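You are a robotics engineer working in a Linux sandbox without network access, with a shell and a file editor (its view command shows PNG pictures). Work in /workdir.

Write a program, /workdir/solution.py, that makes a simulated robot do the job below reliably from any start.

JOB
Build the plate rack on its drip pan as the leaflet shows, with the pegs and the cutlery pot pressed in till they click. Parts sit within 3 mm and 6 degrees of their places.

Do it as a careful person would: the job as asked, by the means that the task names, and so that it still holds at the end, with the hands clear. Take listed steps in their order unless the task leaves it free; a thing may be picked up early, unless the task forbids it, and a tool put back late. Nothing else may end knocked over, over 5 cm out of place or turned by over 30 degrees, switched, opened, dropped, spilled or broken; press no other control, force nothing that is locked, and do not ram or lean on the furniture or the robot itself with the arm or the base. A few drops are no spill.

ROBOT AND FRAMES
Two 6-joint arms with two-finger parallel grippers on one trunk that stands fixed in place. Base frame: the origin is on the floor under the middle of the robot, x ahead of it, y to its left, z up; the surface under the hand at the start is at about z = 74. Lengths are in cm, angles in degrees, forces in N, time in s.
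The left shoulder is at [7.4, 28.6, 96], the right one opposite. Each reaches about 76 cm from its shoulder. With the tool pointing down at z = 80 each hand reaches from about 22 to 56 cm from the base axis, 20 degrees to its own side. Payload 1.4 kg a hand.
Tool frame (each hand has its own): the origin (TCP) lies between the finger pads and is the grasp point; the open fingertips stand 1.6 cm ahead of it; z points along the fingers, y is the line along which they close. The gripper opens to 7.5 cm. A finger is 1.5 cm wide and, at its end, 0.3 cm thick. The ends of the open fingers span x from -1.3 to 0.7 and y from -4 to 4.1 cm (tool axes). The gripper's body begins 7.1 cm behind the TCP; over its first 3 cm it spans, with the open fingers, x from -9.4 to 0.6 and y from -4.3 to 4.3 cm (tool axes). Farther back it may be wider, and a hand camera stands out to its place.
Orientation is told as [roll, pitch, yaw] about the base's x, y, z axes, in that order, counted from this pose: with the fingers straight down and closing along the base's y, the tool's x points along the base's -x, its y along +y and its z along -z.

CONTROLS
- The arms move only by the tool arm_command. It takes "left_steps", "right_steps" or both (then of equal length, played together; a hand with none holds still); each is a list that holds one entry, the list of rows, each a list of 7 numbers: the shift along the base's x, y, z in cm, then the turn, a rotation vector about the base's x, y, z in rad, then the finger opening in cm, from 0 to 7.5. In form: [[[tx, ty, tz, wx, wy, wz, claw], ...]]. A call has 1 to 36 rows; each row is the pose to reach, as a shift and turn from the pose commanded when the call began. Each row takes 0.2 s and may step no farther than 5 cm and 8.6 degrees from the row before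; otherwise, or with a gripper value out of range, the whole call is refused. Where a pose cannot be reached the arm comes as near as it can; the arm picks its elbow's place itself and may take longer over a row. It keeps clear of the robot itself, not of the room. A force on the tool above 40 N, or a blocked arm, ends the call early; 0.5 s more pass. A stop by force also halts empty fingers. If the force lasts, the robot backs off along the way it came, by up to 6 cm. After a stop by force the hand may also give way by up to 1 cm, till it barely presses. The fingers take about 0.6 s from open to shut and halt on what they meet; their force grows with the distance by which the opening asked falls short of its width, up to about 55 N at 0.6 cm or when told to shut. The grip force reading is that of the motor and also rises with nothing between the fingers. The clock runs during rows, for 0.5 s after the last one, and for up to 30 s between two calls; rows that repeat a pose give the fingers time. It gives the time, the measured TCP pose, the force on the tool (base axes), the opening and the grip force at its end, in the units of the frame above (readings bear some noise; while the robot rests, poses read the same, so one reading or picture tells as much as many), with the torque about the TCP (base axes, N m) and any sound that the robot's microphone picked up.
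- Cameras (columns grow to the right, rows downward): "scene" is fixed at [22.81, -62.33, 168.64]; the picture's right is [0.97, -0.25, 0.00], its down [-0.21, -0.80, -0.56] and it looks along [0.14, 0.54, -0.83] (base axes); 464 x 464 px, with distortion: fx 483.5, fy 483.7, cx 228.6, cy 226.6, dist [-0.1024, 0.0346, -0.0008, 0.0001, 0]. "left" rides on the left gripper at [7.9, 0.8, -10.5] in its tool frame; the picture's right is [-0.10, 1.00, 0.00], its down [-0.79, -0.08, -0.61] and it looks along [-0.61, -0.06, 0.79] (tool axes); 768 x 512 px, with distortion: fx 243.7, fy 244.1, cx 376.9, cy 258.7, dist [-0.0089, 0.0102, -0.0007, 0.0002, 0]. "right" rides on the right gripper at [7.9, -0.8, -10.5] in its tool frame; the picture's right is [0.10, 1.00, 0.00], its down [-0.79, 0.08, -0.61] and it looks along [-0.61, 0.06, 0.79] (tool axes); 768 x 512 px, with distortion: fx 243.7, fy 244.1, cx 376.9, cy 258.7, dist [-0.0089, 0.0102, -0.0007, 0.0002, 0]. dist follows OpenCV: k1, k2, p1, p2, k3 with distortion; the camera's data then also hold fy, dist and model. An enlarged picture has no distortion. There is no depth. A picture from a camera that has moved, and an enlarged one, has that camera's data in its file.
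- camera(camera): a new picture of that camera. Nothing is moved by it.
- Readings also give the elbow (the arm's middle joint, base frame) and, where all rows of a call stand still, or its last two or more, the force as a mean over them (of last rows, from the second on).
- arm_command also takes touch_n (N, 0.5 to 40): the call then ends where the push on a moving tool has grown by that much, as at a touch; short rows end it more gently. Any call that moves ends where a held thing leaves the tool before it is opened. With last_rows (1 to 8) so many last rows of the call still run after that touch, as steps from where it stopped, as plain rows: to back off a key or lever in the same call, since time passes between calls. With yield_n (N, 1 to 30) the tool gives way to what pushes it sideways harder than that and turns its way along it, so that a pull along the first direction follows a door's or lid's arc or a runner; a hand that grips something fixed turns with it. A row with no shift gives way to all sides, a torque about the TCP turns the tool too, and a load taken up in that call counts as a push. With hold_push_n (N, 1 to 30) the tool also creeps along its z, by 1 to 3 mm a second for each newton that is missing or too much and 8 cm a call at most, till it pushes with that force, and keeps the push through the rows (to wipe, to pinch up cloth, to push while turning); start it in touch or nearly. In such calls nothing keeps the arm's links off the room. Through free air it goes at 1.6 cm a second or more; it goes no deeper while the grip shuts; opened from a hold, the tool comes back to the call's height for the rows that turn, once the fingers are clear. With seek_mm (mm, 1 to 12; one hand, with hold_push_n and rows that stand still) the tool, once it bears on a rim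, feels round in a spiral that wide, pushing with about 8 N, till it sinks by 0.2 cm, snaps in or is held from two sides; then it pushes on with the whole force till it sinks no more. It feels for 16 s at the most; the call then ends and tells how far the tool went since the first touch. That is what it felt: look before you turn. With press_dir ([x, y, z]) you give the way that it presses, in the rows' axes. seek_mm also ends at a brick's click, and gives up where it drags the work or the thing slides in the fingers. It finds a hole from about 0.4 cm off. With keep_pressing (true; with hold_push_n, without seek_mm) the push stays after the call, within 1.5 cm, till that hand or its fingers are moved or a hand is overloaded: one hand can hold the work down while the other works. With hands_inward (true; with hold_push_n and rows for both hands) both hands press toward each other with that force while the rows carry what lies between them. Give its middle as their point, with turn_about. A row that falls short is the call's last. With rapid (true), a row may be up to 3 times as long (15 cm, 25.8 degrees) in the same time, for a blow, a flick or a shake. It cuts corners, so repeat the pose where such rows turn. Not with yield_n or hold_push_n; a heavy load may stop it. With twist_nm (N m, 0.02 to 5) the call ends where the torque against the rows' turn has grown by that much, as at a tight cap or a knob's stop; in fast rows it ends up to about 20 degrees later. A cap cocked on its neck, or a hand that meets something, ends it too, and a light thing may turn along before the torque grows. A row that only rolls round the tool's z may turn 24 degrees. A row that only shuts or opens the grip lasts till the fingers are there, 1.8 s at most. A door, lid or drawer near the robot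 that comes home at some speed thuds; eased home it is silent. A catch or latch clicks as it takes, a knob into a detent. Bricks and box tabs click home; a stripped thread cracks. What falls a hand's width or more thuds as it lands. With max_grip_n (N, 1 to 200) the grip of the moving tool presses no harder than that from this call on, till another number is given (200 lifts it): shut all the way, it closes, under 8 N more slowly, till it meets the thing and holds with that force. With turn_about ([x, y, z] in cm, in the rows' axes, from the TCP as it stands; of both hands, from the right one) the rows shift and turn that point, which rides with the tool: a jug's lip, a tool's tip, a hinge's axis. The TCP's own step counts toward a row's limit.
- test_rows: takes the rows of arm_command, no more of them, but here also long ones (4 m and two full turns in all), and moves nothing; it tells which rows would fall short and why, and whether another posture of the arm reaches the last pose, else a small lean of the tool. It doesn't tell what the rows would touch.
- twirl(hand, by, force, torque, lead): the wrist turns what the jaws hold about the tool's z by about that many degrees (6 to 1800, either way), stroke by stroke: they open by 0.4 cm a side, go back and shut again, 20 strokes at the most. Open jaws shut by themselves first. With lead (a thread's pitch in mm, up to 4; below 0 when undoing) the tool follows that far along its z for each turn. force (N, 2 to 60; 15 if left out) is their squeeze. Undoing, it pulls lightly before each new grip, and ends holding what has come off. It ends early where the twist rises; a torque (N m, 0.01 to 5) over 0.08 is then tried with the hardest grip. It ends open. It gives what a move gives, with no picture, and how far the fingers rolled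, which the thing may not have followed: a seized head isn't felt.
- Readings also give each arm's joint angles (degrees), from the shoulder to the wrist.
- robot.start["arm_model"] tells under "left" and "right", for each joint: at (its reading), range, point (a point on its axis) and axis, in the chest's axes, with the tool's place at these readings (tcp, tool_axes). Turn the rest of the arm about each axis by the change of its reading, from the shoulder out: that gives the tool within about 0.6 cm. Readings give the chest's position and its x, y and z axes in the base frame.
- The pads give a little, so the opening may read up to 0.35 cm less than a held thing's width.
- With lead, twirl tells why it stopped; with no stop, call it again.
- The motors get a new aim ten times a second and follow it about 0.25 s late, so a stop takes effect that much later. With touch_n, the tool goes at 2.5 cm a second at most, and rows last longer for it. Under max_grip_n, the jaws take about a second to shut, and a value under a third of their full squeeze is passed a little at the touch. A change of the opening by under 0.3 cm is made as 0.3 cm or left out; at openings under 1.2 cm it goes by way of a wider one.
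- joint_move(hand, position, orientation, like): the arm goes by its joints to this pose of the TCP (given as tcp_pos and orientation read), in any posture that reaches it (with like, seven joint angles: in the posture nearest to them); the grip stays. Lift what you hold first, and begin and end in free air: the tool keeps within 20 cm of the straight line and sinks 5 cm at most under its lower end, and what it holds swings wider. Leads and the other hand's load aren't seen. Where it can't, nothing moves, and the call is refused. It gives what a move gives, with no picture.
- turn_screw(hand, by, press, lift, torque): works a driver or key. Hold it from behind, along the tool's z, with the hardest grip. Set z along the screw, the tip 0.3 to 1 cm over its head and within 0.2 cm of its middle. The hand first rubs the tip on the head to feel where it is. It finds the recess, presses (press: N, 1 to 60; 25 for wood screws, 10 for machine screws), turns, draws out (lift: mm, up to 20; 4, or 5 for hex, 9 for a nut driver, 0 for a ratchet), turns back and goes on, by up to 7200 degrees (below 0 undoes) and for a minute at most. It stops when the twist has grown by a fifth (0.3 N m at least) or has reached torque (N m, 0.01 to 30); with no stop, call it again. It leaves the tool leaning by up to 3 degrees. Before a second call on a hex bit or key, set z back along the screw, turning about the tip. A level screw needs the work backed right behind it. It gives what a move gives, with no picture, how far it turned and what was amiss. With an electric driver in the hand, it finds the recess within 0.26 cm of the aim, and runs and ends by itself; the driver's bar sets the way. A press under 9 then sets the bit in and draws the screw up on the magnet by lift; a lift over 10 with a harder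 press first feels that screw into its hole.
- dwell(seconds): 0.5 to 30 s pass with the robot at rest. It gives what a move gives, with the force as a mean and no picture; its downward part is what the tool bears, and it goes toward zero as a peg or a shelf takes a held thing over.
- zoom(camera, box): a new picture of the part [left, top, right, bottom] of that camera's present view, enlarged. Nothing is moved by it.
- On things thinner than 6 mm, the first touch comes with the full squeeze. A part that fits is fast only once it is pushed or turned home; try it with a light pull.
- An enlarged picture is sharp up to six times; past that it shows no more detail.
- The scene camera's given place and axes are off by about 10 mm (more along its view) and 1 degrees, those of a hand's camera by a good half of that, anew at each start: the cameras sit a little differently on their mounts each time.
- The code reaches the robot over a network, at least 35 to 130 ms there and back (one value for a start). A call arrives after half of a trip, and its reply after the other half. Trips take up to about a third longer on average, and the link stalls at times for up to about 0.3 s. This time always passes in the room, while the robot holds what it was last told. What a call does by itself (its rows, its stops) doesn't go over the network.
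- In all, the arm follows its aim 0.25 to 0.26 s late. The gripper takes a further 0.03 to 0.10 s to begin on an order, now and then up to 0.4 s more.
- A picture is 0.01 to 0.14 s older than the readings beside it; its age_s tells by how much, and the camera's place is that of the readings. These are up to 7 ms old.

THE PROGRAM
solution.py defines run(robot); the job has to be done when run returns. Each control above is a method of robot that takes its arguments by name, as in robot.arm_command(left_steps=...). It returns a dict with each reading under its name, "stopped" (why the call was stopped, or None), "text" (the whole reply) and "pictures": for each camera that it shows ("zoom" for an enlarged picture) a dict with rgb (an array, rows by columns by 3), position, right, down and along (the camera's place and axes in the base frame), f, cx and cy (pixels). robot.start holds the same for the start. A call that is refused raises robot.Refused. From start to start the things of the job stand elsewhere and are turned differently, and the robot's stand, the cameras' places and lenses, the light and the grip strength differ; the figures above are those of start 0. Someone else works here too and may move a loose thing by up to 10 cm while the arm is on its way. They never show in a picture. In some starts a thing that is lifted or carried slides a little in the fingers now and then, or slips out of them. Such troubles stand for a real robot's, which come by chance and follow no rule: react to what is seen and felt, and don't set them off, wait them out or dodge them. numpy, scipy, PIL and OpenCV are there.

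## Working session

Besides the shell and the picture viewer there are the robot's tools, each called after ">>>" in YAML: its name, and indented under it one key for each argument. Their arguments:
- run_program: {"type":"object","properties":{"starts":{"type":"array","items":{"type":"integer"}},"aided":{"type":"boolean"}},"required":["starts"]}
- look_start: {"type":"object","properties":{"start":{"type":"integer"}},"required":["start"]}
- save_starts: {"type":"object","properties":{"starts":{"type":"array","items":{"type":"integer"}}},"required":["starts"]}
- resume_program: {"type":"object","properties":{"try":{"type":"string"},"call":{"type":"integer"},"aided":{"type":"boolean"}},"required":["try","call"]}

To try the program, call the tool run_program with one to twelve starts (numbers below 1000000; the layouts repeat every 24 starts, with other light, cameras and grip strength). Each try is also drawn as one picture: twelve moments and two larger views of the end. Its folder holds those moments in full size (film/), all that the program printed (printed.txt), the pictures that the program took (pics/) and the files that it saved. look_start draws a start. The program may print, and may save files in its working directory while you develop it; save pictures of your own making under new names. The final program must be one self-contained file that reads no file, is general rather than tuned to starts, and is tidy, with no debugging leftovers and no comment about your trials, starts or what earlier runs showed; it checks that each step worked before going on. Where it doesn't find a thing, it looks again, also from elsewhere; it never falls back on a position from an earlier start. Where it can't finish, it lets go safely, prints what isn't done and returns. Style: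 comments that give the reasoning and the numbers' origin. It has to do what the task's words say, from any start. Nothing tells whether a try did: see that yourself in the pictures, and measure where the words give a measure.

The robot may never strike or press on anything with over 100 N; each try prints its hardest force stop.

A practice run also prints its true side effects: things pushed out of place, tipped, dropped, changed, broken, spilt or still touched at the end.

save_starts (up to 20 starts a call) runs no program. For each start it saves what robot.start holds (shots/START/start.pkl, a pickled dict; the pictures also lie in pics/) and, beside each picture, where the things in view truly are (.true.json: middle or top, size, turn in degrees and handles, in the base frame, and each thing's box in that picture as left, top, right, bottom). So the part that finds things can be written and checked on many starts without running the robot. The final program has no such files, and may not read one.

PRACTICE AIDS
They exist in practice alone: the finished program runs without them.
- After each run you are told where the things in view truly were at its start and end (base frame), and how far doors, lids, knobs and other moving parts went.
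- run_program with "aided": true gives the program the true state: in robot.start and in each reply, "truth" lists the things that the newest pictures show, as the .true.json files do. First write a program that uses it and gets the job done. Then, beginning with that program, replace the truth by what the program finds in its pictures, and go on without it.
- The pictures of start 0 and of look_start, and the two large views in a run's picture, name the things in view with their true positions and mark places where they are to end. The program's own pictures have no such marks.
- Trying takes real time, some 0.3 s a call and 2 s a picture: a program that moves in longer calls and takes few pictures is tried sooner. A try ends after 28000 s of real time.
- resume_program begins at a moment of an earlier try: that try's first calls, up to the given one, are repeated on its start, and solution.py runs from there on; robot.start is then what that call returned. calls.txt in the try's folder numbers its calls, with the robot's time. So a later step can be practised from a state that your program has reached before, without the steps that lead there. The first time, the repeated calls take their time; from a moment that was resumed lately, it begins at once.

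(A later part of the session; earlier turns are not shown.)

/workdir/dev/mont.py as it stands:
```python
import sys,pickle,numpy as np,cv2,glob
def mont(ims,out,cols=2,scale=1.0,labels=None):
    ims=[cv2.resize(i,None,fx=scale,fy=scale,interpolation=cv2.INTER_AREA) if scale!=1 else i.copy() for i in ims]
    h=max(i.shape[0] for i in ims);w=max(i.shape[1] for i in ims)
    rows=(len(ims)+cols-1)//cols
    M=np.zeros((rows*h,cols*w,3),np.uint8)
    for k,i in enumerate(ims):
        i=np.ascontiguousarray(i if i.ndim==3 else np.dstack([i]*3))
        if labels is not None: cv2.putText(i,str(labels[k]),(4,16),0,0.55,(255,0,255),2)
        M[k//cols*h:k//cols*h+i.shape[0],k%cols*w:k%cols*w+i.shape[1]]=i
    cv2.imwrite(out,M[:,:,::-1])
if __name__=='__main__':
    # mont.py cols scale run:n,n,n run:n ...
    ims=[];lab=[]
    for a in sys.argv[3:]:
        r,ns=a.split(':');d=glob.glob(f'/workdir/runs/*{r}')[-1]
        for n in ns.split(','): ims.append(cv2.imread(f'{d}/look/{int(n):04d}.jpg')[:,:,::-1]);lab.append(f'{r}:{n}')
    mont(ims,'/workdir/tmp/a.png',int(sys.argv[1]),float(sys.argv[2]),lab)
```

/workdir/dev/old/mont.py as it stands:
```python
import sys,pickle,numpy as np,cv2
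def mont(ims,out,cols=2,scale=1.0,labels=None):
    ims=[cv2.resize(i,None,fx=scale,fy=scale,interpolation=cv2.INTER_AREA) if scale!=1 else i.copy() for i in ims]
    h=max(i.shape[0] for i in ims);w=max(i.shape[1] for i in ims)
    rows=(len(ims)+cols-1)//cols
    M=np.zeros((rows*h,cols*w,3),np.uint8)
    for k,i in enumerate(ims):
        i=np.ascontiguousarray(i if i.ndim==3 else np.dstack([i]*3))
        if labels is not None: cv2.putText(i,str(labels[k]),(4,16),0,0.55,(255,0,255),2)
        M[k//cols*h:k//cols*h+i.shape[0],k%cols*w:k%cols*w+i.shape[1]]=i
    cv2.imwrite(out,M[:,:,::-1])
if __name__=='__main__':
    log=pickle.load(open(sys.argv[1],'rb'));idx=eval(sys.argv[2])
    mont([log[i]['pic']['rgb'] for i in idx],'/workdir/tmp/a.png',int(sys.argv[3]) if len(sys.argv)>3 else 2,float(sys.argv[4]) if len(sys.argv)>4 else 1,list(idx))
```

```bash
cd /workdir; grep -H "left the tool" runs/0*/printed.txt | cut -c1-200; ls runs | wc -l; cat dev/hooks.py | sed -n 1,80p
```

```text
runs/016_start8/printed.txt:back rail: the left arm stopped: stopped in row 1 (left hand): the held thing left the tool; the commanded pose is now the measured one
runs/023_start30/printed.txt:middle rail: the left arm stopped: stopped in row 7 (left hand): the held thing left the tool; the commanded pose is now the measured one
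runs/023_start33/printed.txt:long peg in hole 3 of the back rail: the right arm stopped: stopped in row 6 (right hand): the held thing left the tool; the commanded pose is now the measured one
runs/023_start34/printed.txt:right foot: the left arm stopped: stopped in row 4 (left hand): the held thing left the tool; the commanded pose is now the measured one
runs/023_start50/printed.txt:right foot: the left arm stopped: stopped in row 5 (left hand): the held thing left the tool; the commanded pose is now the measured one
runs/023_start50/printed.txt:pot in hole 4 of the front rail: the right arm stopped: stopped in row 7 (right hand): the held thing left the tool; the commanded pose is now the measured one
runs/024_start72/printed.txt:left foot: the right arm stopped: stopped in row 6 (right hand): the held thing left the tool; the commanded pose is now the measured one
runs/024_start72/printed.txt:long peg in hole 4 of the middle rail: the right arm stopped: stopped in row 6 (right hand): the held thing left the tool; the commanded pose is now the measured one
runs/024_start79/printed.txt:left foot: the left arm stopped: stopped in row 4 (left hand): the held thing left the tool; the commanded pose is now the measured one
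runs/024_start79/printed.txt:front rail: the left arm stopped: stopped in row 4 (left hand): the held thing left the tool; the commanded pose is now the measured one
runs/024_start83/printed.txt:right foot: the left arm stopped: stopped in row 4 (left hand): the held thing left the tool; the commanded pose is now the measured one
runs/024_start83/printed.txt:pot in hole 4 of the front rail: the right arm stopped: stopped in row 9 (right hand): the held thing left the tool; the commanded pose is now the measured one
runs/025_start16/printed.txt:back rail: the left arm stopped: stopped in row 7 (left hand): the held thing left the tool; the commanded pose is now the measured one
runs/025_start19/printed.txt:front rail: the left arm stopped: stopped in row 1 (left hand): the held thing left the tool; the commanded pose is now the measured one
runs/025_start21/printed.txt:front rail: the left arm stopped: stopped in row 4 (left hand): the held thing left the tool; the commanded pose is now the measured one
runs/025_start21/printed.txt:front rail: the left arm stopped: stopped in row 10 (left hand): the held thing left the tool; the commanded pose is now the measured one
runs/026_start101/printed.txt:front rail: the left arm stopped: stopped in row 12 (left hand): the held thing left the tool; the commanded pose is now the measured one
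runs/026_start101/printed.txt:pot in hole 4 of the front rail: the right arm stopped: stopped in row 21 (right hand): the held thing left the tool; the commanded pose is now the measured one
runs/026_start103/printed.txt:left foot: the left arm stopped: stopped in row 4 (left hand): the held thing left the tool; the commanded pose is now the measured one
runs/026_start108/printed.txt:front rail: the left arm stopped: stopped in row 14 (left hand): the held thing left the tool; the commanded pose is now the measured one
runs/026_start110/printed.txt:middle rail: the left arm stopped: stopped in row 4 (left hand): the held thing left the tool; the commanded pose is now the measured one
runs/027_start114/printed.txt:long peg in hole 3 of the back rail: the left arm stopped: stopped in row 4 (left hand): the held thing left the tool; the commanded pose is now the measured one
runs/027_start118/printed.txt:left foot: the left arm stopped: stopped in row 7 (left hand): the held thing left the tool; the commanded pose is now the measured one
runs/027_start118/printed.txt:right foot: the right arm stopped: stopped in row 7 (right hand): the held thing left the tool; the commanded pose is now the measured one
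runs/027_start118/printed.txt:pot in hole 4 of the front rail: the right arm stopped: stopped in row 6 (right hand): the held thing left the tool; the commanded pose is now the measured one
runs/027_start120/printed.txt:right foot: the left arm stopped: stopped in row 9 (left hand): the held thing left the tool; the commanded pose is now the measured one
runs/027_start120/printed.txt:short peg in hole 3 of the front rail: the right arm stopped: stopped in row 6 (right hand): the held thing left the tool; the commanded pose is now the measured one
82


# ======================================================================= development hooks
import os, re, copy, traceback, pickle, time, io
np.set_printoptions(precision=2, suppress=True, linewidth=170)
LOG = open('log.txt', 'w'); CALLS = []
def say(*a): print(*a, file=LOG, flush=True)
def deg(s): return s * [1, 1, 1, 57.3, 57.3, 57.3]
class Tap:
    def __init__(s, r, n=0): s.r = r; s.start = r.start; s.Refused = r.Refused; s.n = n; s.truth = r.start.get('truth'); s.t = 0; s.dropping = False; s.drops = 0; s.dice = np.random.default_rng(int(r.start['pictures']['left']['rgb'].sum()))
    def __getattr__(s, name):
        def call(**k):
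            rows = next(iter(k.values()))[0] if name == 'arm_command' else []
            if s.dropping and len(rows) > 7 and rows[0][6] == 0:
                key = next(iter(k)); at = int(s.dice.integers(1, min(len(rows) - 3, 9))); s.dropping = False; s.drops += 1
                s.r.arm_command(**{key: [[r[:6] + [0.0 if i < at else s.drop_width] for i, r in enumerate(rows[:at + 3])]]}); s.n += 1
                out = s.r.arm_command(**{key: [[[0.0] * 7]]}); s.n += 1; out['stopped'] = f'forced drop in row {at}'; say(f'  [{s.n}] FORCED DROP row {at}')
                return out
            out = getattr(s.r, name)(**k); s.n += 1; s.truth = out.get('truth') or s.truth; s.t = out.get('t', s.t)
            CALLS.append((name, k, {a: b for a, b in out.items() if a != 'pictures'}))
            for p in (out.get('pictures') or {}).values(): s.pic = p
            snd = [l for l in out['text'].split('\n') if re.search('sound|heard|click|thud|short|slid|slip|reach', l)]
            if out.get('stopped') or snd: say(f'  [{s.n}] STOP/SOUND', out.get('stopped'), snd)
            return out
        return call
class Pk(pickle.Pickler):
    def persistent_id(s, o):
        if isinstance(o, Tap): return ('tap',)
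        if isinstance(o, View): return ('view',)
        if isinstance(o, type) and globals().get(o.__name__) is o and o.__module__ == Thing.__module__: return ('class', o.__name__)
        if isinstance(o, Shape):
            for k, v in SHAPES.items():
                if v is o: return ('shape', k)
def dumps(o):
    f = io.BytesIO(); Pk(f, 2).dump(o); return f.getvalue()
def loads(b, robot=None):
    class U(pickle.Unpickler):
        def persistent_load(s, p): return {'tap': lambda: robot, 'view': lambda: None, 'class': lambda: globals()[p[1]], 'shape': lambda: SHAPES[p[1]]}[p[0]]()
    return U(io.BytesIO(b)).load()
def draw(world, view, things=None):
    im = view.rgb.copy()
    for t in things or world.things:
        rows = world.outline(view, t)(t.pose)
        for p in view.project(apply(t.pose, rows[:, :3])): cv2.circle(im, tuple(int(x) for x in np.round(p * 4)), 3, (255, 0, 0) if t.holder else (0, 0, 255), -1, cv2.LINE_AA, 2)
    return im
def brief(x):
    if isinstance(x, Arm): return x.side
    if isinstance(x, Thing): return x.kind
    if isinstance(x, Place): return x.name
    if isinstance(x, np.ndarray) and x.shape == (4, 4): return f'{x[:3, 3].round(1)}z{x[:3, 2].round(2)}'
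    if isinstance(x, tuple): return '(' + ' '.join(map(brief, x)) + ')'
    if isinstance(x, (dict, list)): return '..'
    return str(x)
def install(tap):
    os.makedirs('look', exist_ok=True); os.makedirs('snap', exist_ok=True); look = Bench.look; see = World.see; line = []
    def see2(self, thing, view, astray=None, riders=(), firm=False):
        ok = see(self, thing, view, astray, riders, firm); f = thing.last_fit
        if f: line.append(f'{"RK" if riders else thing.kind[:2]}{"*" if thing.holder else ""}{"+" if ok else "-"}{f.support*100:.0f}/{f.marks*100:.0f}:{norm(f.step[:3]):.2f}{"!" if f.surprise > GATE else ""}')
        return ok
    def look2(self, arm, *a, **k):
        del line[:]; pre = dumps(self); out = look(self, arm, *a, **k); n = tap.n
        say(f'  [{n}] look {arm.side[0]}', ' '.join(line))
        cv2.imwrite(f'look/{n:04d}.jpg', draw(self.world, self.view)[:, :, ::-1], [1, 88])
        pic = dict(tap.pic); pic['rgb'] = cv2.imencode('.jpg', pic['rgb'], [1, 96])[1]
        pickle.dump(dict(pre=pre, post=dumps(self), pic=pic, side=arm.side, truth=tap.truth, args=dumps((a, k))), open(f'look/{n:04d}.pkl', 'wb'))
        return out
    Bench.look = look2; World.see = see2
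    def trace(cls, name, snap=False, after=None):
        old = getattr(cls, name)
        def new(self, *a, **k):
            name in ('line_up', 'lower', 'press', 'back_off', 'accept') or say(f'[{tap.n}] t{tap.t:.0f} {name}', *map(brief, a)); t0 = time.process_time()
            if snap:
                open(f'snap/{tap.n:04d}_{name}.pkl', 'wb').write(dumps(self)); pickle.dump(CALLS, open('calls.pkl', 'wb'))
            out = old(self, *a, **k); dt = time.process_time() - t0
            if out is not None or after: say(f'   {name} ->', brief(out), after(self, *a) if after else '', f'cpu {dt:.0f}' if dt > 5 else '')
            return out
        setattr(cls, name, new)
    off = lambda self, place, thing, *a: str(self.offsets(place, thing).round(2).tolist()) + f' tilt {angle_between(thing.pose[:3, 2], UP):.1f} F {thing.holder.force if thing.holder else ""}'
    trace(Job, 'fetch', True); trace(Job, 'fit', True, off); trace(Job, 'choose'); trace(Job, 'secure_pot', True); trace(Job, 'overlook'); trace(Job, 'post_witness', False, lambda self, place, thing: brief(self.other(thing.holder).tool)); trace(Job, 'recover', True); trace(Job, 'inspect', True); trace(Bench, 'set_down', True); trace(Bench, 'lose'); trace(Bench, 'survey', True)
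    trace(Bench, 'pick', False, lambda self, arm, thing, grasp: f'inhand {deg(gap(inv(thing.frame), grasp))} w {arm.width}')
```

```bash
cd /workdir; export OMP_NUM_THREADS=1 OPENBLAS_NUM_THREADS=1; cat runs/027_start113/printed.txt | cut -c1-200; grep -n "^\[\|find\|STOP\|FORCED" runs/027_start113/log.txt | cut -c1-170 | awk -F'[][]' '1' | sed -n 20,100p
```

```text
left foot: the left arm stopped: stopped in row 6 (left hand): the force on the tool passed its limit at 42 N (the readings are from after the stop); the commanded pose is now the measured one
right foot: the foot did not show where expected
back rail: the left arm stopped: forced drop in row 7
back rail: the left arm stopped: forced drop in row 4
back rail: the left arm stopped: stopped in row 2 (left hand): the force on the tool passed its limit at 41 N (the readings are from after the stop); the commanded pose is now the measured one
back rail: the plain rail did not show where expected
middle rail: the plain rail did not show where expected
middle rail: the plain rail did not show where expected
middle rail: the plain rail lies otherwise than it seemed
middle rail: the plain rail did not show where expected
middle rail: the left arm stopped: stopped in row 3 (left hand): the force on the tool passed its limit at 40 N (the readings are from after the stop); the commanded pose is now the measured one
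middle rail: the plain rail did not show where expected
middle rail: the plain rail did not show where expected
Not done: middle rail, front rail, long peg in hole 1 of the back rail, long peg in hole 2 of the back rail, long peg in hole 3 of the back rail, long peg in hole 4 of the back rail, long peg in hole 
end 481 calls 804 s 40 min
41:[41] t51 choose left foot
43:[41] t51 pick left foot [0.  0.  2.2]z[ 0.17  0.   -0.98]
46:  [45] STOP/SOUND stopped in row 6 (left hand): the force on the tool passed its limit at 42 N (the readings are from after the stop); the commanded pose is now the me
47:[45] t88 recover the left arm stopped: stopped in row 6 (left hand): the force on the tool passed its limit at 42 N (the readings are from after the stop); the command
48:[46] t90 fetch left foot
49:[46] t90 choose left foot
51:[46] t90 pick left foot [0.  0.  2.2]z[-0.17  0.   -0.98]
58:[54] t101 fit left foot foot
73:[68] t118 fetch right foot
74:[68] t118 choose right foot
76:[68] t118 pick left foot [0.  0.  2.2]z[ 0.17  0.   -0.98]
79:[71] t122 recover the foot did not show where expected
80:[71] t122 lose foot
81:[72] t124 survey
100:  find foot True [40.2 31.  74.6]z[ 0.   -0.01  1.  ] yaw 1 cpu 15
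101:[107] t172 fetch right foot
102:[107] t172 choose right foot
104:[107] t172 pick left foot [0.  0.  2.2]z[ 0.17 -0.   -0.98]
111:[116] t198 fit right foot foot
128:[132] t218 fetch back rail
129:[132] t218 choose back rail
131:[132] t218 pick left plain rail [0.  0.  2.2]z[ 0.17  0.   -0.98]
138:[140] t229 fit back rail plain rail
139:  [142] FORCED DROP row 7
140:[142] t229 recover the left arm stopped: forced drop in row 7
141:[142] t229 lose plain rail
142:[144] t236 survey
161:  find plain rail True [46.5 27.7 75.7]z[ 0.57  0.81 -0.16] yaw 145 cpu 13
162:[178] t282 fetch back rail
163:[178] t282 choose back rail
165:[178] t282 pick left plain rail [-3.   0.   2.2]z[ 0.17  0.   -0.98]
171:[185] t304 fit back rail plain rail
172:  [187] FORCED DROP row 4
173:[187] t304 recover the left arm stopped: forced drop in row 4
174:[187] t304 lose plain rail
175:[189] t310 survey
195:  find plain rail True [41.7 36.4 75.7]z[0.23 0.59 0.77] yaw 159 cpu 13
196:[225] t358 fetch back rail
197:[225] t358 choose back rail
199:[225] t358 pick left plain rail [-5.   0.9  1.5]z[-0.17 -0.98 -0.  ]
204:  [232] STOP/SOUND stopped in row 2 (left hand): the force on the tool passed its limit at 41 N (the readings are from after the stop); the commanded pose is now the 
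205:[232] t385 recover the left arm stopped: stopped in row 2 (left hand): the force on the tool passed its limit at 41 N (the readings are from after the stop); the comm
206:[233] t386 fetch back rail
207:[233] t386 choose back rail
209:[233] t386 pick left plain rail [-5.   0.9  1.5]z[-0.57 -0.82 -0.  ]
212:[236] t391 recover the plain rail did not show where expected
213:[236] t391 lose plain rail
214:[237] t394 survey
232:[272] t442 lose plain rail
234:  find plain rail True [41.6 36.3 74.9]z[-0.   -0.02  1.  ] yaw 157 cpu 10
235:  find plain rail True [49.6 25.9 75.8]z[ 0.49  0.82 -0.31] yaw 149 cpu 10
236:[272] t442 fetch back rail
237:[272] t442 choose back rail
239:[272] t442 pick left plain rail [-6.   0.   2.2]z[-0.17  0.   -0.98]
246:[281] t473 fit back rail plain rail
270:[306] t500 overlook right plain rail
275:[309] t511 fetch middle rail
276:[309] t511 choose middle rail
278:[309] t511 pick left plain rail [5.  0.9 1.5]z[-0.57 -0.82 -0.  ]
286:[320] t531 pass_over plain rail [ 31.   4. 100.]z[ 0.52 -0.74 -0.42] [-3.   0.   2.2]z[ 0.34  0.   -0.94]
290:[325] t542 recover the plain rail did not show where expected
291:[325] t542 set_down plain rail
304:[340] t564 fetch middle rail
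305:[340] t564 choose middle rail
307:[340] t564 pick left plain rail [5.  0.9 0.9]z[-0.17 -0.98 -0.  ]
311:[347] t579 recover the plain rail did not show where expected
312:[347] t579 lose plain rail
313:[349] t582 survey
333:  find plain rail True [49.1 23.9 76. ]z[0.45 0.83 0.32] yaw 152 cpu 13
334:[385] t630 fetch middle rail
335:[385] t630 choose middle rail
337:[385] t630 pick left plain rail [5.  0.9 0.9]z[-0.17 -0.98 -0.  ]
340:[387] t648 recover the plain rail lies otherwise than it seemed
341:[388] t651 fetch middle rail
342:[388] t651 choose middle rail
344:[388] t651 pick left plain rail [5.  0.9 0.9]z[-0.17 -0.98 -0.  ]
353:[399] t664 pass_over plain rail [ 31.   4. 100.]z[ 0.52 -0.74 -0.42] [-3.   0.   2.2]z[ 0.34 -0.   -0.94]
357:[404] t675 recover the plain rail did not show where expected
358:[404] t675 set_down plain rail
367:  [414] STOP/SOUND stopped in row 3 (left hand): the force on the tool passed its limit at 40 N (the readings are from after the stop); the commanded pose is now the 
368:[414] t690 recover the left arm stopped: stopped in row 3 (left hand): the force on the tool passed its limit at 40 N (the readings are from after the stop); the comm
```

```bash
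cd /workdir; export OMP_NUM_THREADS=1 OPENBLAS_NUM_THREADS=1; dev/lg 027_start113 309 345; ls runs/027_start113/look | sed -n '/031[0-9].jpg\|032[0-9].jpg/p' | tr '\n' ' '
```

```text
  [309] look r RK+71/71:0.14 fo+75/54:0.06 fo+75/72:0.08 pa+72/75:0.02 st+48/48:0.01 gr+66/62:0.20 pl+75/74:0.16 pl+45/45:0.02
   overlook -> ..  
   accept -> None [[0.03, 0.05, 0.02], [0.06, 0.05, 0.01]] tilt 0.1 F  
   fit -> None [[0.03, 0.05, 0.02], [0.06, 0.05, 0.01]] tilt 0.1 F  
[309] t511 fetch middle rail
[309] t511 choose middle rail
   choose -> (left plain rail [5.  0.9 1.5]z[-0.57 -0.82 -0.  ])  
[309] t511 pick left plain rail [5.  0.9 1.5]z[-0.57 -0.82 -0.  ]
  [312] look l RK+69/62:0.17 pl+83/80:0.11 fo+76/73:0.01 fo+70/65:0.01 pa+65/71:0.04 st+57/53:0.02 pl+53/53:0.36!
  [313] steer [-1.23  0.09 -0.89] -> [ 0.2  -0.23  0.1 ] F [-1.6 -1.  -0.1] play 0.00
  [315] look l RK+72/62:0.14 pl+84/84:0.07 fo+68/60:0.01 fo+78/72:0.06 pa+71/76:0.02 st+54/43:0.03 pl+41/41:0.06
  [316] steer [-0.1   0.13  0.4 ] -> [-0.18 -0.1   0.25] F [-4.3  0.8  8.5] play 0.09
  [317] steer [-0.18 -0.1   0.25] -> [-0.18 -0.11  0.21] F [-0.1  4.2 12.7] play 0.14
  [320] look l RK+69/64:0.07 pl+85/83:0.04 fo+73/67:0.02 fo+68/65:0.04 pa+72/81:0.01 st+55/51:0.03 pl*+46/46:0.06
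   pick -> None inhand [ 0.15 -0.06 -0.81  1.79  2.22 -0.73] w 2.76 
[320] t531 pass_over plain rail [ 31.   4. 100.]z[ 0.52 -0.74 -0.42] [-3.   0.   2.2]z[ 0.34  0.   -0.94]
  [322] look l RK+70/72:0.29 pl+73/70:0.03 fo+76/75:0.05 pa+72/72:0.04 st+54/53:0.02 pl*+50/50:0.05
  [324] look r RK+64/61:0.15 pl+75/78:0.03 fo+61/59:0.04 fo+77/79:0.03 pa+53/54:0.01 pl-10/3:0.03
  [325] look r RK+65/62:0.08 pl+76/80:0.03 fo+69/60:0.02 fo+77/78:0.04 pa+53/54:0.01 pl-11/4:0.01
[325] t542 recover the plain rail did not show where expected
[325] t542 set_down plain rail
  [327] look l RK+68/66:0.10 pl+81/83:0.01 fo+72/72:0.02 fo+71/66:0.03 pa+67/77:0.02 st+58/53:0.05 pl*+47/47:0.14
  [328] steer [0.14 0.05 1.35] -> [-0.15  0.04  0.1 ] F [-1.5 -1.1  0.7] play -0.14
  [329] steer [-0.15  0.04  0.1 ] -> [-0.02 -0.02 -0.  ] F [-2.5 -1.  -0.4] play -0.14
  [330] look l RK+68/64:0.04 pl+83/80:0.01 fo+75/74:0.02 fo+69/62:0.01 pa+73/79:0.01 st+57/52:0.06 pl*+50/50:0.03
  [331] steer* [-0.03 -0.04 -0.05] -> [-0.01 -0.03 -0.01] F [-2.9 -1.2 -0.6] play -0.14
  [332] steer* [-0.01 -0.03  0.32] -> [0.03 0.01 0.04] F [-0.7 -0.4 -0.4] play -0.14
  [333] steer* [0.03 0.01 0.37] -> [-0.08 -0.01  0.03] F [-0.6 -0.4  0.1] play -0.09
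  [334] steer* [-0.08 -0.01  0.36] -> [-0.1  -0.03  0.11] F [ 0.8 -0.3 -0.4] play -0.01
  [335] steer* [-0.1  -0.03  0.44] -> [-0.11 -0.03  0.1 ] F [-0.7 -0.9  1.7] play 0.03
  [336] steer* [-0.11 -0.03  0.43] -> [-0.12 -0.09  0.33] F [-2.5  0.4  5.8] play -0.00
  [337] steer* [-0.12 -0.09  0.66] -> [-0.11 -0.22  0.58] F [-5.1  1.7 11.9] play -0.14
  [338] steer* [0. 0. 0.] -> [ 0.04 -0.03  0.11] F [-3.3  2.5  3.2] play 0.00
[340] t564 fetch middle rail
[340] t564 choose middle rail
   choose -> (left plain rail [5.  0.9 0.9]z[-0.17 -0.98 -0.  ])  
[340] t564 pick left plain rail [5.  0.9 0.9]z[-0.17 -0.98 -0.  ]
  [343] look l RK+69/66:0.08 pl+82/81:0.02 fo+75/61:0.01 fo+77/73:0.09 pa+70/74:0.02 st+58/48:0.05 pl+62/62:0.33
  [345] look l RK+66/68:0.06 pl+74/79:0.02 fo+72/65:0.01 fo+73/67:0.09 pa+68/74:0.02 st+53/52:0.04 pl+57/57:0.05
0312.jpg 0315.jpg 0320.jpg 0322.jpg 0324.jpg 0325.jpg 0327.jpg 
```

```bash
cd /workdir; export OMP_NUM_THREADS=1 OPENBLAS_NUM_THREADS=1; python dev/mont.py 3 0.6 027_start113:312,315,320,322,324,343
```

```text
(no output)
```

View /workdir/tmp/a.png

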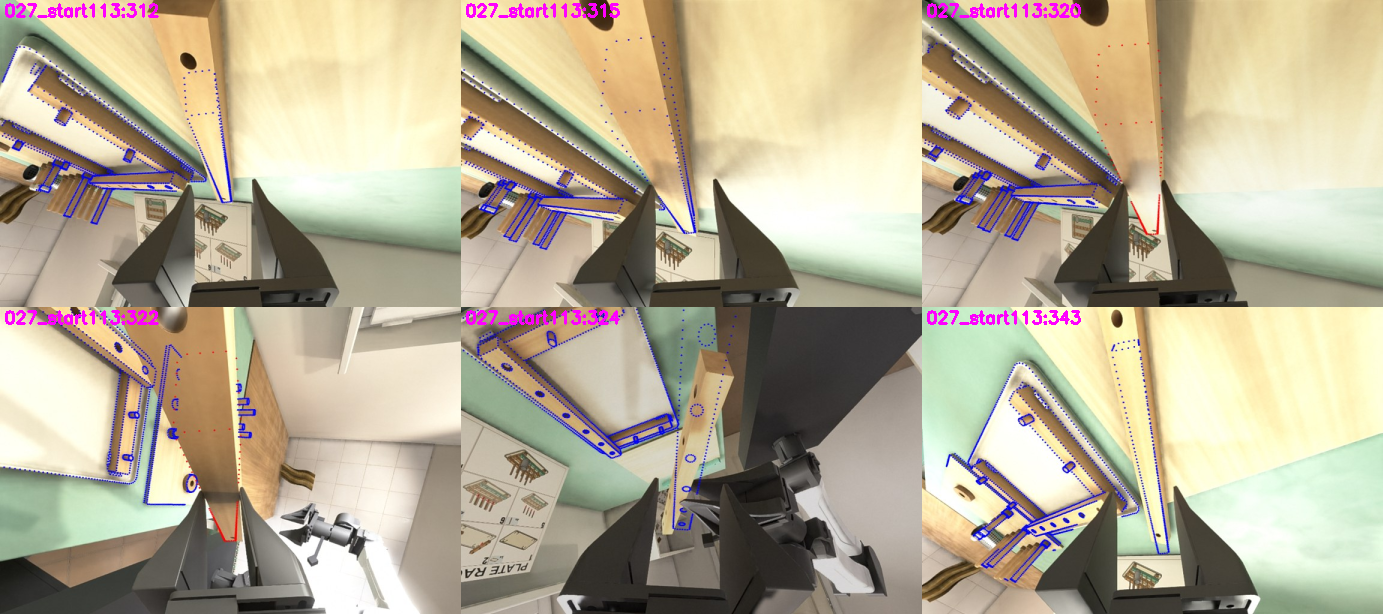

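```bash
cd /workdir; cat src/c_shapes.py; cat src/d_view.py | sed -n 60,180p
```

```text
# ---------------------------------------------------------------------------------------------
# The kit. Sizes (cm) are measured on enlarged hand-camera pictures. A part's frame has z up as
# the part sits in the rack, x along its length, and its origin in the face that it rests on.
# ---------------------------------------------------------------------------------------------

TABLE_Z = 74.0
BOARD = np.array([25.9, 31.9, 0.8])      # the board that the pegs stand on
PAN_HALF, PAN_RIM, PAN_FLOOR, PAN_CORNER = np.array([15.77, 11.08]), 1.37, 0.4, 1.6
LUG_HEIGHT = 0.55                        # three lugs in each corner take a foot's end: middles, half sizes
LUGS = [((10.46, 7.55), (0.15, 1.0)), ((13.54, 7.55), (0.15, 1.0)), ((12.0, 9.82), (1.0, 0.15))]
FOOT = np.array([18.95, 2.37, 2.2])
PIN_X, PIN_RADIUS, PIN_HEIGHT = (-6.8, 0.0, 6.8), 0.4, 1.5
RAIL = np.array([28.0, 2.8, 1.78])
PIN_HOLE_X, PEG_HOLE_X, HOLE_RADIUS, POT_HOLE_RADIUS = 12.0, (-7.5, -2.5, 2.5, 7.5), 0.48, 0.8
PEG_RADIUS, CAP_RADIUS, CAP_HEIGHT, TENON_RADIUS, TENON = 0.65, 0.83, 1.1, 0.4, 1.2
CHAMFER = 0.15                           # on the ends of pins and tenons
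PEG_HEIGHT = {"long peg": 10.5, "short peg": 6.4}
POT_RADIUS, POT_HEIGHT, POT_WALL, STUB_RADIUS = 2.9, 8.4, 0.2, 0.73
COLLAR_RADIUS, COLLAR_TOP = 0.99, 2.12
RING_AT, RING_RADIUS, RING_TOP = (0.0, -10.0), 2.3, 2.2
STAND_SLOTS = ([("long peg", (x, y)) for y in (12.5, 6.25) for x in (-9, -3, 3, 9)]
               + [("short peg", (x, 0)) for x in (-9, -3, 3)])


def stroke(points, outward, shade=0, mark=0, spacing=0.4):
    """Outline rows along a run of points: point, tangent, outward direction, shade and mark.

    shade is +1 where the inside is darker, -1 where it is lighter and 0 where that is open.
    mark is 1 on the features that tell a part from its neighbours and from shadows."""
    points = np.asarray(points, float)
    run = np.r_[0, np.cumsum(norm(np.diff(points, axis=0)))]
    count = max(2, round(run[-1] / spacing))
    at = (np.arange(count) + 0.5) * run[-1] / count
    piece = np.searchsorted(run, at) - 1
    tangent = unit(np.diff(points, axis=0))[piece]
    outward = np.cross(tangent, UP) if outward is None else np.tile(outward, (count, 1))
    return np.c_[points[piece] + tangent * (at - run[piece])[:, None], tangent, outward, np.tile([shade, mark], (count, 1))]


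def circle(x, y, z, radius, shade=0, mark=1):
    angle = np.linspace(0, math.tau, max(14, int(radius * 16)), endpoint=False)
    outward = np.c_[np.cos(angle), np.sin(angle), 0 * angle]
    return np.c_[[x, y, z] + radius * outward, np.cross(UP, outward), outward, np.tile([shade, mark], (len(angle), 1))]


def moved_rows(frame, rows):
    return np.c_[apply(frame, rows[:, :3]), rows[:, 3:6] @ frame[:3, :3].T, rows[:, 6:9] @ frame[:3, :3].T, rows[:, 9:]]


class Shape:
    """Boxes (middle, size), upright rods (x, y, bottom, top, radius) and lines that show on them.
    Plain boxes, and all above the ceiling, are in the way but give no outline."""

    def __init__(self, boxes=(), rods=(), lines=(), plain=(), ceiling=np.inf):
        self.boxes, self.rods, self.lines, self.plain = list(boxes), list(rods), list(lines), list(plain)
        self.ceiling = ceiling
        solids = [(*middle, *np.divide(size, 2), 0) for middle, size in self.boxes + self.plain]
        solids += [(x, y, (low + high) / 2, r, r, (high - low) / 2, 1) for x, y, low, high, r in self.rods]
        solids = np.reshape(solids, (-1, 7))
        self.middles, self.halves, self.round = solids[:, :3], solids[:, 3:6], solids[:, 6] > 0
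        self.low, self.high = (self.middles - self.halves).min(0), (self.middles + self.halves).max(0)

    def bearing(self, other, x, y, z, ceiling=np.inf):
        """This shape with another one, made of rods and lines, standing on it."""
        rods = [np.add(rod, (x, y, z, z, 0)) for rod in other.rods]
        lines = [moved_rows(pose((x, y, z)), rows) for rows in other.lines]
        return Shape(self.boxes, self.rods + rods, self.lines + lines, self.plain, ceiling)

    def outline(self, eye):
        """The rows of all edges that face the eye."""
        rows = list(self.lines)
        for middle, half in zip(self.middles[:len(self.boxes)], self.halves):
            for axis, a, b in ((0, 1, 2), (1, 2, 0), (2, 0, 1)):
                for sa, sb in itertools.product((-1, 1), repeat=2):
                    if half[axis] > 0.5 and (sa * (eye - middle)[a] > half[a] or sb * (eye - middle)[b] > half[b]):
                        corner, run = np.zeros(3), np.zeros(3)
                        corner[[a, b]], run[axis] = (sa, sb), half[axis] - 0.1
                        rows.append(stroke([middle + corner * half - run, middle + corner * half + run], corner))
        for x, y, low, high, radius in self.rods:
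            toward = math.atan2(eye[1] - y, eye[0] - x)
            aside = math.acos(radius / max(radius, math.hypot(eye[0] - x, eye[1] - y)))
            for angle in (toward - aside, toward + aside) if high - low > 0.5 else ():
                outward = np.array([math.cos(angle), math.sin(angle), 0])
                ends = [[x, y, low + 0.15], [x, y, high - 0.15]] + radius * outward
                rows.append(stroke(ends, outward, mark=high - low < 2, spacing=min(0.4, (high - low) / 6)))
        rows = np.vstack(rows)
        grazed = (rows[:, 9] > 0) & (unit(eye - rows[:, :3])[:, 2] < 0.2)  # a hole is not dark from so low
        return rows[(rows[:, 2] < self.ceiling) & ~grazed]

    def hides(self, points, eye, shrink=0.06):
        """Which of the points lie behind one of the solids, shrunk a little, as seen from the eye."""
        start, ray, half = points[:, None] - self.middles, (eye - points)[:, None] + 1e-9, self.halves - shrink
        near, far = (-half - start) / ray, (half - start) / ray
        enter, leave = np.minimum(near, far).max(-1), np.maximum(near, far).min(-1)
        closest = -(start * ray)[..., :2].sum(-1) / (ray ** 2)[..., :2].sum(-1)
        closest = np.clip(closest, np.maximum(enter, 0), leave)
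        through = ~self.round | (norm((start + closest[..., None] * ray)[..., :2]) < half[:, 0])
        return ((enter < leave) & (leave > 0) & (enter < 1) & through).any(1)

    def distance(self, points):
        off = np.abs(points[:, None] - self.middles)
        off[:, self.round, :2] = norm(off[:, self.round, :2])[..., None] * [1, 0]
        off -= self.halves
        return (norm(np.maximum(off, 0)) + np.minimum(off.max(-1), 0)).min(-1)

    def balls(self):
        """Rows of x, y, z and radius along each solid's longest axis, as thick as the solid."""
        rows = []
        for middle, half in zip(self.middles, self.halves):
            radius = np.sort(half)[1]
            run = np.eye(3)[half.argmax()] * (half.max() - 0.6 * radius)
            count = int(2 * half.max() / max(radius, 0.6)) + 1 if half.min() > 0.2 else 0
            rows.append(np.linspace((*(middle - run), radius), (*(middle + run), radius), count))
        return np.vstack(rows)


class Balls:
    """A solid made of balls, given as rows of x, y, z and radius."""

    def __init__(self, rows):
        self.middles, self.radii = rows[:, :3], rows[:, 3]
        self.low, self.high = self.middles.min(0), self.middles.max(0)

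    def hides(self, points, eye):
        """Which of the points lie behind a ball, widened by 3.5 mm to close the gaps between the balls."""
        ray = unit(eye - points)
        along = (self.middles @ ray.T).T - (points * ray).sum(1, keepdims=True)
        return ((along > 0) & (cdist(points, self.middles, "sqeuclidean") - along ** 2 < (self.radii + 0.35) ** 2)).any(1)

    def distance(self, points):
        return (cdist(points, self.middles) - self.radii).min(1)


def block(size):
    return (0, 0, size[2] / 2), size


def on_side(size, side):
    """The pose of a bar that has rolled onto one side, in the frame of one that lies flat there."""
    return pose(size[1] / 2 * UP, turn([side * math.pi / 2, 0, 0])) @ pose(-size[2] / 2 * UP)


def pan_shape():
    angle = np.linspace(0, math.tau, 32, endpoint=False) + math.pi / 32
    way = np.c_[np.cos(angle), np.sin(angle)]
    rim = np.c_[(PAN_HALF - PAN_CORNER) * np.sign(way) + PAN_CORNER * way, np.full(32, PAN_RIM)]
    walls = [block([*2 * PAN_HALF, PAN_FLOOR])]
    for sign in (-1, 1):
        walls.append(((sign * (PAN_HALF[0] - 0.3), 0, 0.65), (0.5, 2 * PAN_HALF[1] - 1, 1.3)))
        walls.append(((0, sign * (PAN_HALF[1] - 0.3), 0.65), (2 * PAN_HALF[0] - 1, 0.5, 1.3)))
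    ring = np.array([(1, 1), (-1, 1), (-1, -1), (1, -1), (1, 1)])
    lugs = [stroke(np.c_[corner * middle + ring * half, [PAN_FLOOR + LUG_HEIGHT] * 5], None, shade=-1, spacing=0.5)
            for corner in ring[:4] for middle, half in LUGS]
    return Shape(lines=[stroke(np.r_[rim, rim[:1]], None, shade=-1, mark=1), *lugs], plain=walls)


def rail_shape(last_radius):
    holes = [(x, HOLE_RADIUS) for x in (-PIN_HOLE_X, PIN_HOLE_X) + PEG_HOLE_X[:3]] + [(PEG_HOLE_X[3], last_radius)]
    return Shape([block(RAIL)], lines=[circle(x, 0, RAIL[2], radius, shade=1) for x, radius in holes])


def peg_shape(height, cap):
    rods = [(0, 0, -TENON, 0, TENON_RADIUS), (0, 0, 0, height - cap, PEG_RADIUS)]
    lines = [circle(0, 0, -TENON + CHAMFER, TENON_RADIUS), circle(0, 0, 0, PEG_RADIUS)]
    if cap:
        rods.append((0, 0, height - cap, height, CAP_RADIUS))
        lines.append(circle(0, 0, height - cap, CAP_RADIUS))
    return Shape(rods=rods, lines=lines + [circle(0, 0, height, CAP_RADIUS if cap else PEG_RADIUS)])


def pot_shape():
    bevel = 0.33
    return Shape(rods=[(0, 0, -TENON, 0, STUB_RADIUS), (0, 0, 0, bevel, POT_RADIUS - POT_WALL),
                       (0, 0, bevel, POT_HEIGHT, POT_RADIUS)],
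                 lines=[circle(0, 0, -TENON + 0.08, STUB_RADIUS), circle(0, 0, 0, STUB_RADIUS),
                        circle(0, 0, 0, POT_RADIUS - POT_WALL, mark=0), circle(0, 0, bevel, POT_RADIUS, mark=0),
                        circle(0, 0, POT_HEIGHT, POT_RADIUS, mark=0), circle(0, 0, POT_HEIGHT, POT_RADIUS - POT_WALL, shade=1)])


def stand_shape(slots):
    """The peg board with its collars, the pot's ring, and pegs in the given slots."""
    shape = Shape([block(BOARD)],
                  [(x, y, BOARD[2], COLLAR_TOP, COLLAR_RADIUS) for _, (x, y) in STAND_SLOTS]
                  + [(*RING_AT, BOARD[2], RING_TOP, RING_RADIUS)],
                  [circle(x, y, z, radius, shade) for _, (x, y) in STAND_SLOTS for z, radius, shade in (
                      (BOARD[2], COLLAR_RADIUS, 1), (COLLAR_TOP, COLLAR_RADIUS, 0), (COLLAR_TOP, HOLE_RADIUS, 1))]
                  + [circle(*RING_AT, RING_TOP, RING_RADIUS)])
    for kind, (x, y) in slots:
        shape = shape.bearing(SHAPES[kind], x, y, COLLAR_TOP)
    return shape


SHAPES = {
    "pan": pan_shape(),
    "foot": Shape([block(FOOT)], [(x, 0, FOOT[2], FOOT[2] + PIN_HEIGHT - CHAMFER, PIN_RADIUS) for x in PIN_X],
                  [circle(x, 0, FOOT[2] + z, PIN_RADIUS) for x in PIN_X for z in (0, PIN_HEIGHT - CHAMFER)]),
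    "plain rail": rail_shape(HOLE_RADIUS),
    "green rail": rail_shape(POT_HOLE_RADIUS),
    "long peg": peg_shape(PEG_HEIGHT["long peg"], 0),
    "short peg": peg_shape(PEG_HEIGHT["short peg"], CAP_HEIGHT),
    "pot": pot_shape(),
}
SHAPES["stand"] = stand_shape(STAND_SLOTS)
# The robot's own chest plate with the posts of its arms, in the base frame.
CHEST = Shape(rods=[(6, y, 85, 100, 5.5) for y in (-30, 30)], plain=[((0, 0, 82.5), (32.4, 90, 6.4))])

# A finger's silhouette as the hand camera sees it (tool axes, y from the finger's inner face):
# down the back edge, across the tip and up the outer front edge.
FINGER = np.array([(-3.1, 0, -2.1), (-0.64, 0, 1.21), (0.6, 0, 1.21), (0.6, 0.25, 1.21), (0.6, 0.47, 0),
                   (0.6, 0.75, -1.5), (0.6, 1.59, -3.5)])


def finger_outline(opening):
    sides = [(FINGER + [0, opening / 2, 0]) * [1, sign, 1] for sign in (-1, 1)]
    return np.vstack([stroke(side[part], np.multiply(outward, [1, sign, 1]), shade=1, mark=1, spacing=0.2)
                      for side, sign in zip(sides, (-1, 1))
                      for part, outward in ((slice(0, 3), (0, -1, 0)), (slice(2, 4), (0, 0, 1)), (slice(3, 7), (0, 1, 0)))])


def hand_balls(opening):
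    """The hand as rows of x, y, z and radius in the tool's frame. A finger is a wedge that widens
    toward -x; behind the palm come the motor, the camera's bracket and the camera."""
    finger = np.vstack([
        np.linspace((0.45, 0.15, 1.4, 0.2), (0.2, 0.4, -1.5, 0.4), 5),
        np.linspace((0.0, 0.6, -2.6, 0.6), (-0.6, 1.25, -5.8, 1.25), 3),
        np.linspace((-0.4, 0.15, 1.4, 0.2), (-3.0, 0.4, -1.5, 0.45), 6),
        np.linspace((-4.0, 0.6, -2.8, 0.65), (-8.4, 1.2, -6.0, 1.25), 4),
        [(-1.4, 0.4, -1.4, 0.45), (-2.0, 0.8, -3.4, 0.8), (-3.6, 1.25, -5.6, 1.25)]]) + [0, opening / 2, 0, 0]
    palm = [(x, y, -8.0, 1.35) for x in (-8.4, -5.8, -3.2, -0.7) for y in (-3.2, -1.1, 1.1, 3.2)]
    return np.vstack([finger, finger * [1, -1, 1, 1], palm,
                      np.linspace((-4.4, 0, -11.5, 3.1), (-4.4, 0, -17.5, 3.3), 3),
                      np.linspace((0.0, 0, -11.5, 1.1), (6.0, 0, -11.5, 1.1), 4), [(8.5, 0, -11.3, 2.4)]])
        return self.eye[:3, 3] + ray * ((z - self.eye[2, 3]) / np.minimum(ray[..., 2:], -1e-3))

    def cover_gripper(self, mount, opening, margin):
        """Mask the fingers and the palm; mount is the camera's pose in the tool's frame."""
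        finger = np.r_[FINGER, [(0.6, 2.7, -6.3), (0.6, 0, -6.3), (-7, 0, -4.3)]] + [0, opening / 2, 0]
        palm = [(0.8, y, z) for y in (-5, 5) for z in (-5.3, -9)]
        self.covered[:] = 0
        for part in (finger, finger * [1, -1, 1], palm):
            corners = apply(inv(mount), part)
            corners = np.concatenate([corners + [dx, dy, 0] for dx in (-margin, margin) for dy in (-margin, margin)])
            cv2.fillConvexPoly(self.covered, cv2.convexHull(self.pixels(corners).astype(np.int32)), 1)

    def shows(self, pixels, margin=3):
        inside = ((pixels >= margin) & (pixels < self.size - 1 - margin)).all(-1)
        at = np.where(inside[..., None], pixels, 0).astype(int)
        return inside & (self.covered[at[..., 1], at[..., 0]] == 0)

    def sample(self, pixels, image):
        flat = pixels.reshape(len(pixels), -1, 2).astype(np.float32)
        values = cv2.remap(image, flat, None, cv2.INTER_LINEAR, borderMode=cv2.BORDER_REPLICATE)
        return values.reshape(pixels.shape[:-1] + values.shape[2:])

    def lay_out(self, rows, frame):
        """For outline rows of a part at this pose: their pixels, outward normals, pixels per cm,
        and the pixels' shift with a step of the part."""
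        seen = inv(self.eye) @ frame
        local = apply(seen, rows[:, :3])
        at, depth = self.pixels(local), np.maximum(local[:, 2:], 0.1)
        normal = unit(self.pixels(local + 0.01 * rows[:, 3:6] @ seen[:3, :3].T) - at)[:, ::-1] * [1, -1]
        outward = self.pixels(local + 0.01 * rows[:, 6:9] @ seen[:3, :3].T) - at
        normal *= np.where((normal * outward).sum(1) < 0, -1, 1)[:, None]
        shift = (self.eye[:3, :2].T - (local[:, :2] / depth)[..., None] * self.eye[:3, 2]) * (self.f / depth)[..., None]
        lever = rows[:, :3] @ frame[:3, :3].T
        return at, normal, self.f / depth[:, 0], np.concatenate([shift, np.cross(lever[:, None], shift)], -1)

    def edges(self):
        """At half size, for each direction: how good an edge (0 to 255) there is."""
        small = cv2.resize(self.lab, None, fx=0.5, fy=0.5, interpolation=cv2.INTER_AREA) / LAB_UNIT
        gx, gy = cv2.Sobel(small, -1, 1, 0, scale=1 / 12), cv2.Sobel(small, -1, 0, 1, scale=1 / 12)
        xx, xy, yy = (gx * gx).sum(2), (gx * gy).sum(2), (gy * gy).sum(2)
        angles = np.arange(EDGE_BINS) * math.pi / EDGE_BINS
        across = np.sqrt(np.abs([c * c * xx + 2 * c * s * xy + s * s * yy
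                                 for c, s in zip(np.cos(angles).tolist(), np.sin(angles).tolist())]))
        contrast = np.maximum(0, across - 1.5 * np.roll(across, EDGE_BINS // 2, 0))
        return np.uint8(255 * contrast / (contrast + self.faint) * (self.covered[::2, ::2] == 0))

    @functools.lru_cache(12)
    def edge_maps(self, reach):
        """Likewise, the best edge within `reach` pixels."""
        disc = cv2.getStructuringElement(cv2.MORPH_ELLIPSE, (2 * (reach // 3) + 1,) * 2)
        return np.array([cv2.GaussianBlur(cv2.dilate(layer, disc), (0, 0), reach / 5) for layer in self.edges])

    def search(self, rows, frame, prior):
        """The step, drawn from the prior covariance, that lays the outline best on the edges.
        Many are tried on blurred edges, then the best are varied on ever sharper ones."""
        rows = rows[::len(rows) // 160 + 1]
        at, normal, _, shift = self.lay_out(rows, frame)
        stiffness, root = np.einsum("nij,nik->jk", shift, shift) / len(rows), np.linalg.cholesky(prior)
        widths = np.sqrt(np.abs(np.linalg.eigvalsh(root.T @ stiffness @ root)))
        if widths.max() < 1.5:
            return np.zeros(6)
        bins = edge_bins(normal)
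        reach = next((r for r in (2, 4, 8) if np.maximum(1, 3 * widths / r).prod() < 3000), 16)
        count = int(min(6000, 100 + 2 * np.maximum(1, 3 * widths / reach).prod()))
        steps, weights = 1.3 * DICE.standard_normal((count, 6)) @ root.T, 1 + rows[:, 10]
        steps[0] = 0
        while True:
            maps = self.edge_maps(reach)
            x, y = ((at[:, k] + steps @ shift[:, k].T + 0.5).clip(0, self.size[k] - 1).astype(int) // 2 for k in (0, 1))
            score = maps[bins, y, x] @ weights / (255 * weights.sum())
            score -= 0.002 * (np.linalg.solve(root, steps.T) ** 2).sum(0)
            best = steps[np.argsort(-score)[:30]]
            if reach == 1:
                return best[0]
            reach //= 2
            near = np.linalg.cholesky(np.linalg.inv(np.linalg.inv(prior) + stiffness / (0.7 * reach) ** 2))
            steps = np.r_[best, np.repeat(best, 30, 0) + DICE.standard_normal((900, 6)) @ near.T]

    def edges_near(self, at, normal, shade, reach):
        """The offsets along the normals and the strengths (0 to 1) of the three best edges near each point."""
        offsets = np.arange(-reach - 2, reach + 3)
        across = at[:, None] + offsets[:, None] * normal[:, None]
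        aside = np.array([-1.2, 0, 1.2])[:, None] * (normal[:, ::-1] * [1, -1])[:, None]
        profile = self.sample(across[:, :, None] + aside[:, None], self.lab).mean(2) / LAB_UNIT
        slope = (profile[:, 2:] - profile[:, :-2]) / 2
        contrast = np.where(shade[:, None] == 0, norm(slope), np.maximum(1e-3, slope[..., 0] * shade[:, None]))
        before, middle, after = contrast[:, :-2], contrast[:, 1:-1], contrast[:, 2:]
        peak = middle / (middle + self.faint) * ((middle > before) & (middle >= after) & self.shows(across[:, 2:-2]))
        exact = offsets[2:-2] + 0.5 * (after - before) / np.maximum(2 * middle - before - after, 1e-6)
        best = np.argsort(-peak, axis=1)[:, :3]
        peak = np.take_along_axis(peak, best, 1)
        return np.take_along_axis(exact, best, 1) * (peak > 0), peak * (peak > 0.3)

    def fit(self, outline, frame, prior, vague=np.zeros((0, 6))):
        """Fit a part that is expected at `frame`; outline(frame) gives its visible rows. The outline's swell
        and the `vague` steps are further unknowns, so that small faults of the outline don't pass for moves."""
        rows = outline(frame)
        if len(rows) < 15:
            return None
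        extra, doubt = np.zeros(1 + len(vague)), np.linalg.inv(block_diag(prior, SWELL ** 2, np.eye(len(vague))))
        step = np.r_[self.search(rows, frame, prior), extra]
        for reach in (6, 3):
            start = np.r_[step[:6], extra]
            rows = outline(nudged(frame, step[:6]))
            if len(rows) < 15:
                return None
            at, normal, scale, shift = self.lay_out(rows, nudged(frame, step[:6]))
            slope = np.einsum("ni,nij->nj", normal, shift)
            slope = np.c_[slope, scale, slope @ vague.T]
            noise = np.hypot(0.5, 0.02 * scale)  # half a pixel, and 0.2 mm for the shapes' bevels
            offsets, strengths = self.edges_near(at, normal, rows[:, 9], round(reach * np.median(noise)) + 1)
            for blur in np.geomspace(reach / 2, 1, 5):
                miss = (offsets - (slope @ (step - start))[:, None]) / (blur * noise[:, None])
                weight = strengths ** 2 * np.exp(-0.5 * miss ** 2)
                weight *= min(1.0, EDGE_WORTH / len(rows)) / (weight.sum(1, keepdims=True) + 0.05)
                scaled = slope / (blur * noise[:, None])
                cov = np.linalg.inv(doubt + scaled.T @ (scaled * weight.sum(1)[:, None]))
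                step = step + cov @ (scaled.T @ (weight * miss).sum(1) - doubt @ step)
        met = (strengths * np.exp(-0.5 * (miss / 1.5) ** 2)).max(1)
        return Fit(step[:6], cov[:6, :6], step[:6] @ doubt[:6, :6] @ step[:6], met, rows[:, 10] > 0)
```

```bash
cd /workdir; export OMP_NUM_THREADS=1 OPENBLAS_NUM_THREADS=1; python dev/mont.py 2 1.0 027_start113:309,324,343,388; ls runs/027_start113/look | sed -n '/03[3-9][0-9].jpg/p' | tr '\n' ' '
```

```text
0330.jpg 0343.jpg 0345.jpg 0351.jpg 0353.jpg 0355.jpg 0357.jpg 0359.jpg 0361.jpg 0363.jpg 0365.jpg 0367.jpg 0369.jpg 0371.jpg 0373.jpg 0375.jpg 0377.jpg 0379.jpg 0381.jpg 0383.jpg 0385.jpg 0387.jpg 0390.jpg 0393.jpg 0398.jpg 0399.jpg [ WARN:0@0.032] global loadsave.cpp:275 findDecoder imread_('/workdir/runs/027_start113/look/0388.jpg'): can't open/read file: check file path/integrity
Traceback (most recent call last):
  File "/workdir/dev/mont.py", line 17, in <module>
    for n in ns.split(','): ims.append(cv2.imread(f'{d}/look/{int(n):04d}.jpg')[:,:,::-1]);lab.append(f'{r}:{n}')
                                       ~~~~~~~~~~~~~~~~~~~~~~~~~~~~~~~~~~~~~~~~^^^^^^^^^^
TypeError: 'NoneType' object is not subscriptable
```

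```bash
cd /workdir; export OMP_NUM_THREADS=1 OPENBLAS_NUM_THREADS=1; python dev/mont.py 2 1.0 027_start113:353,355,343,387
```

```text
(no output)
```

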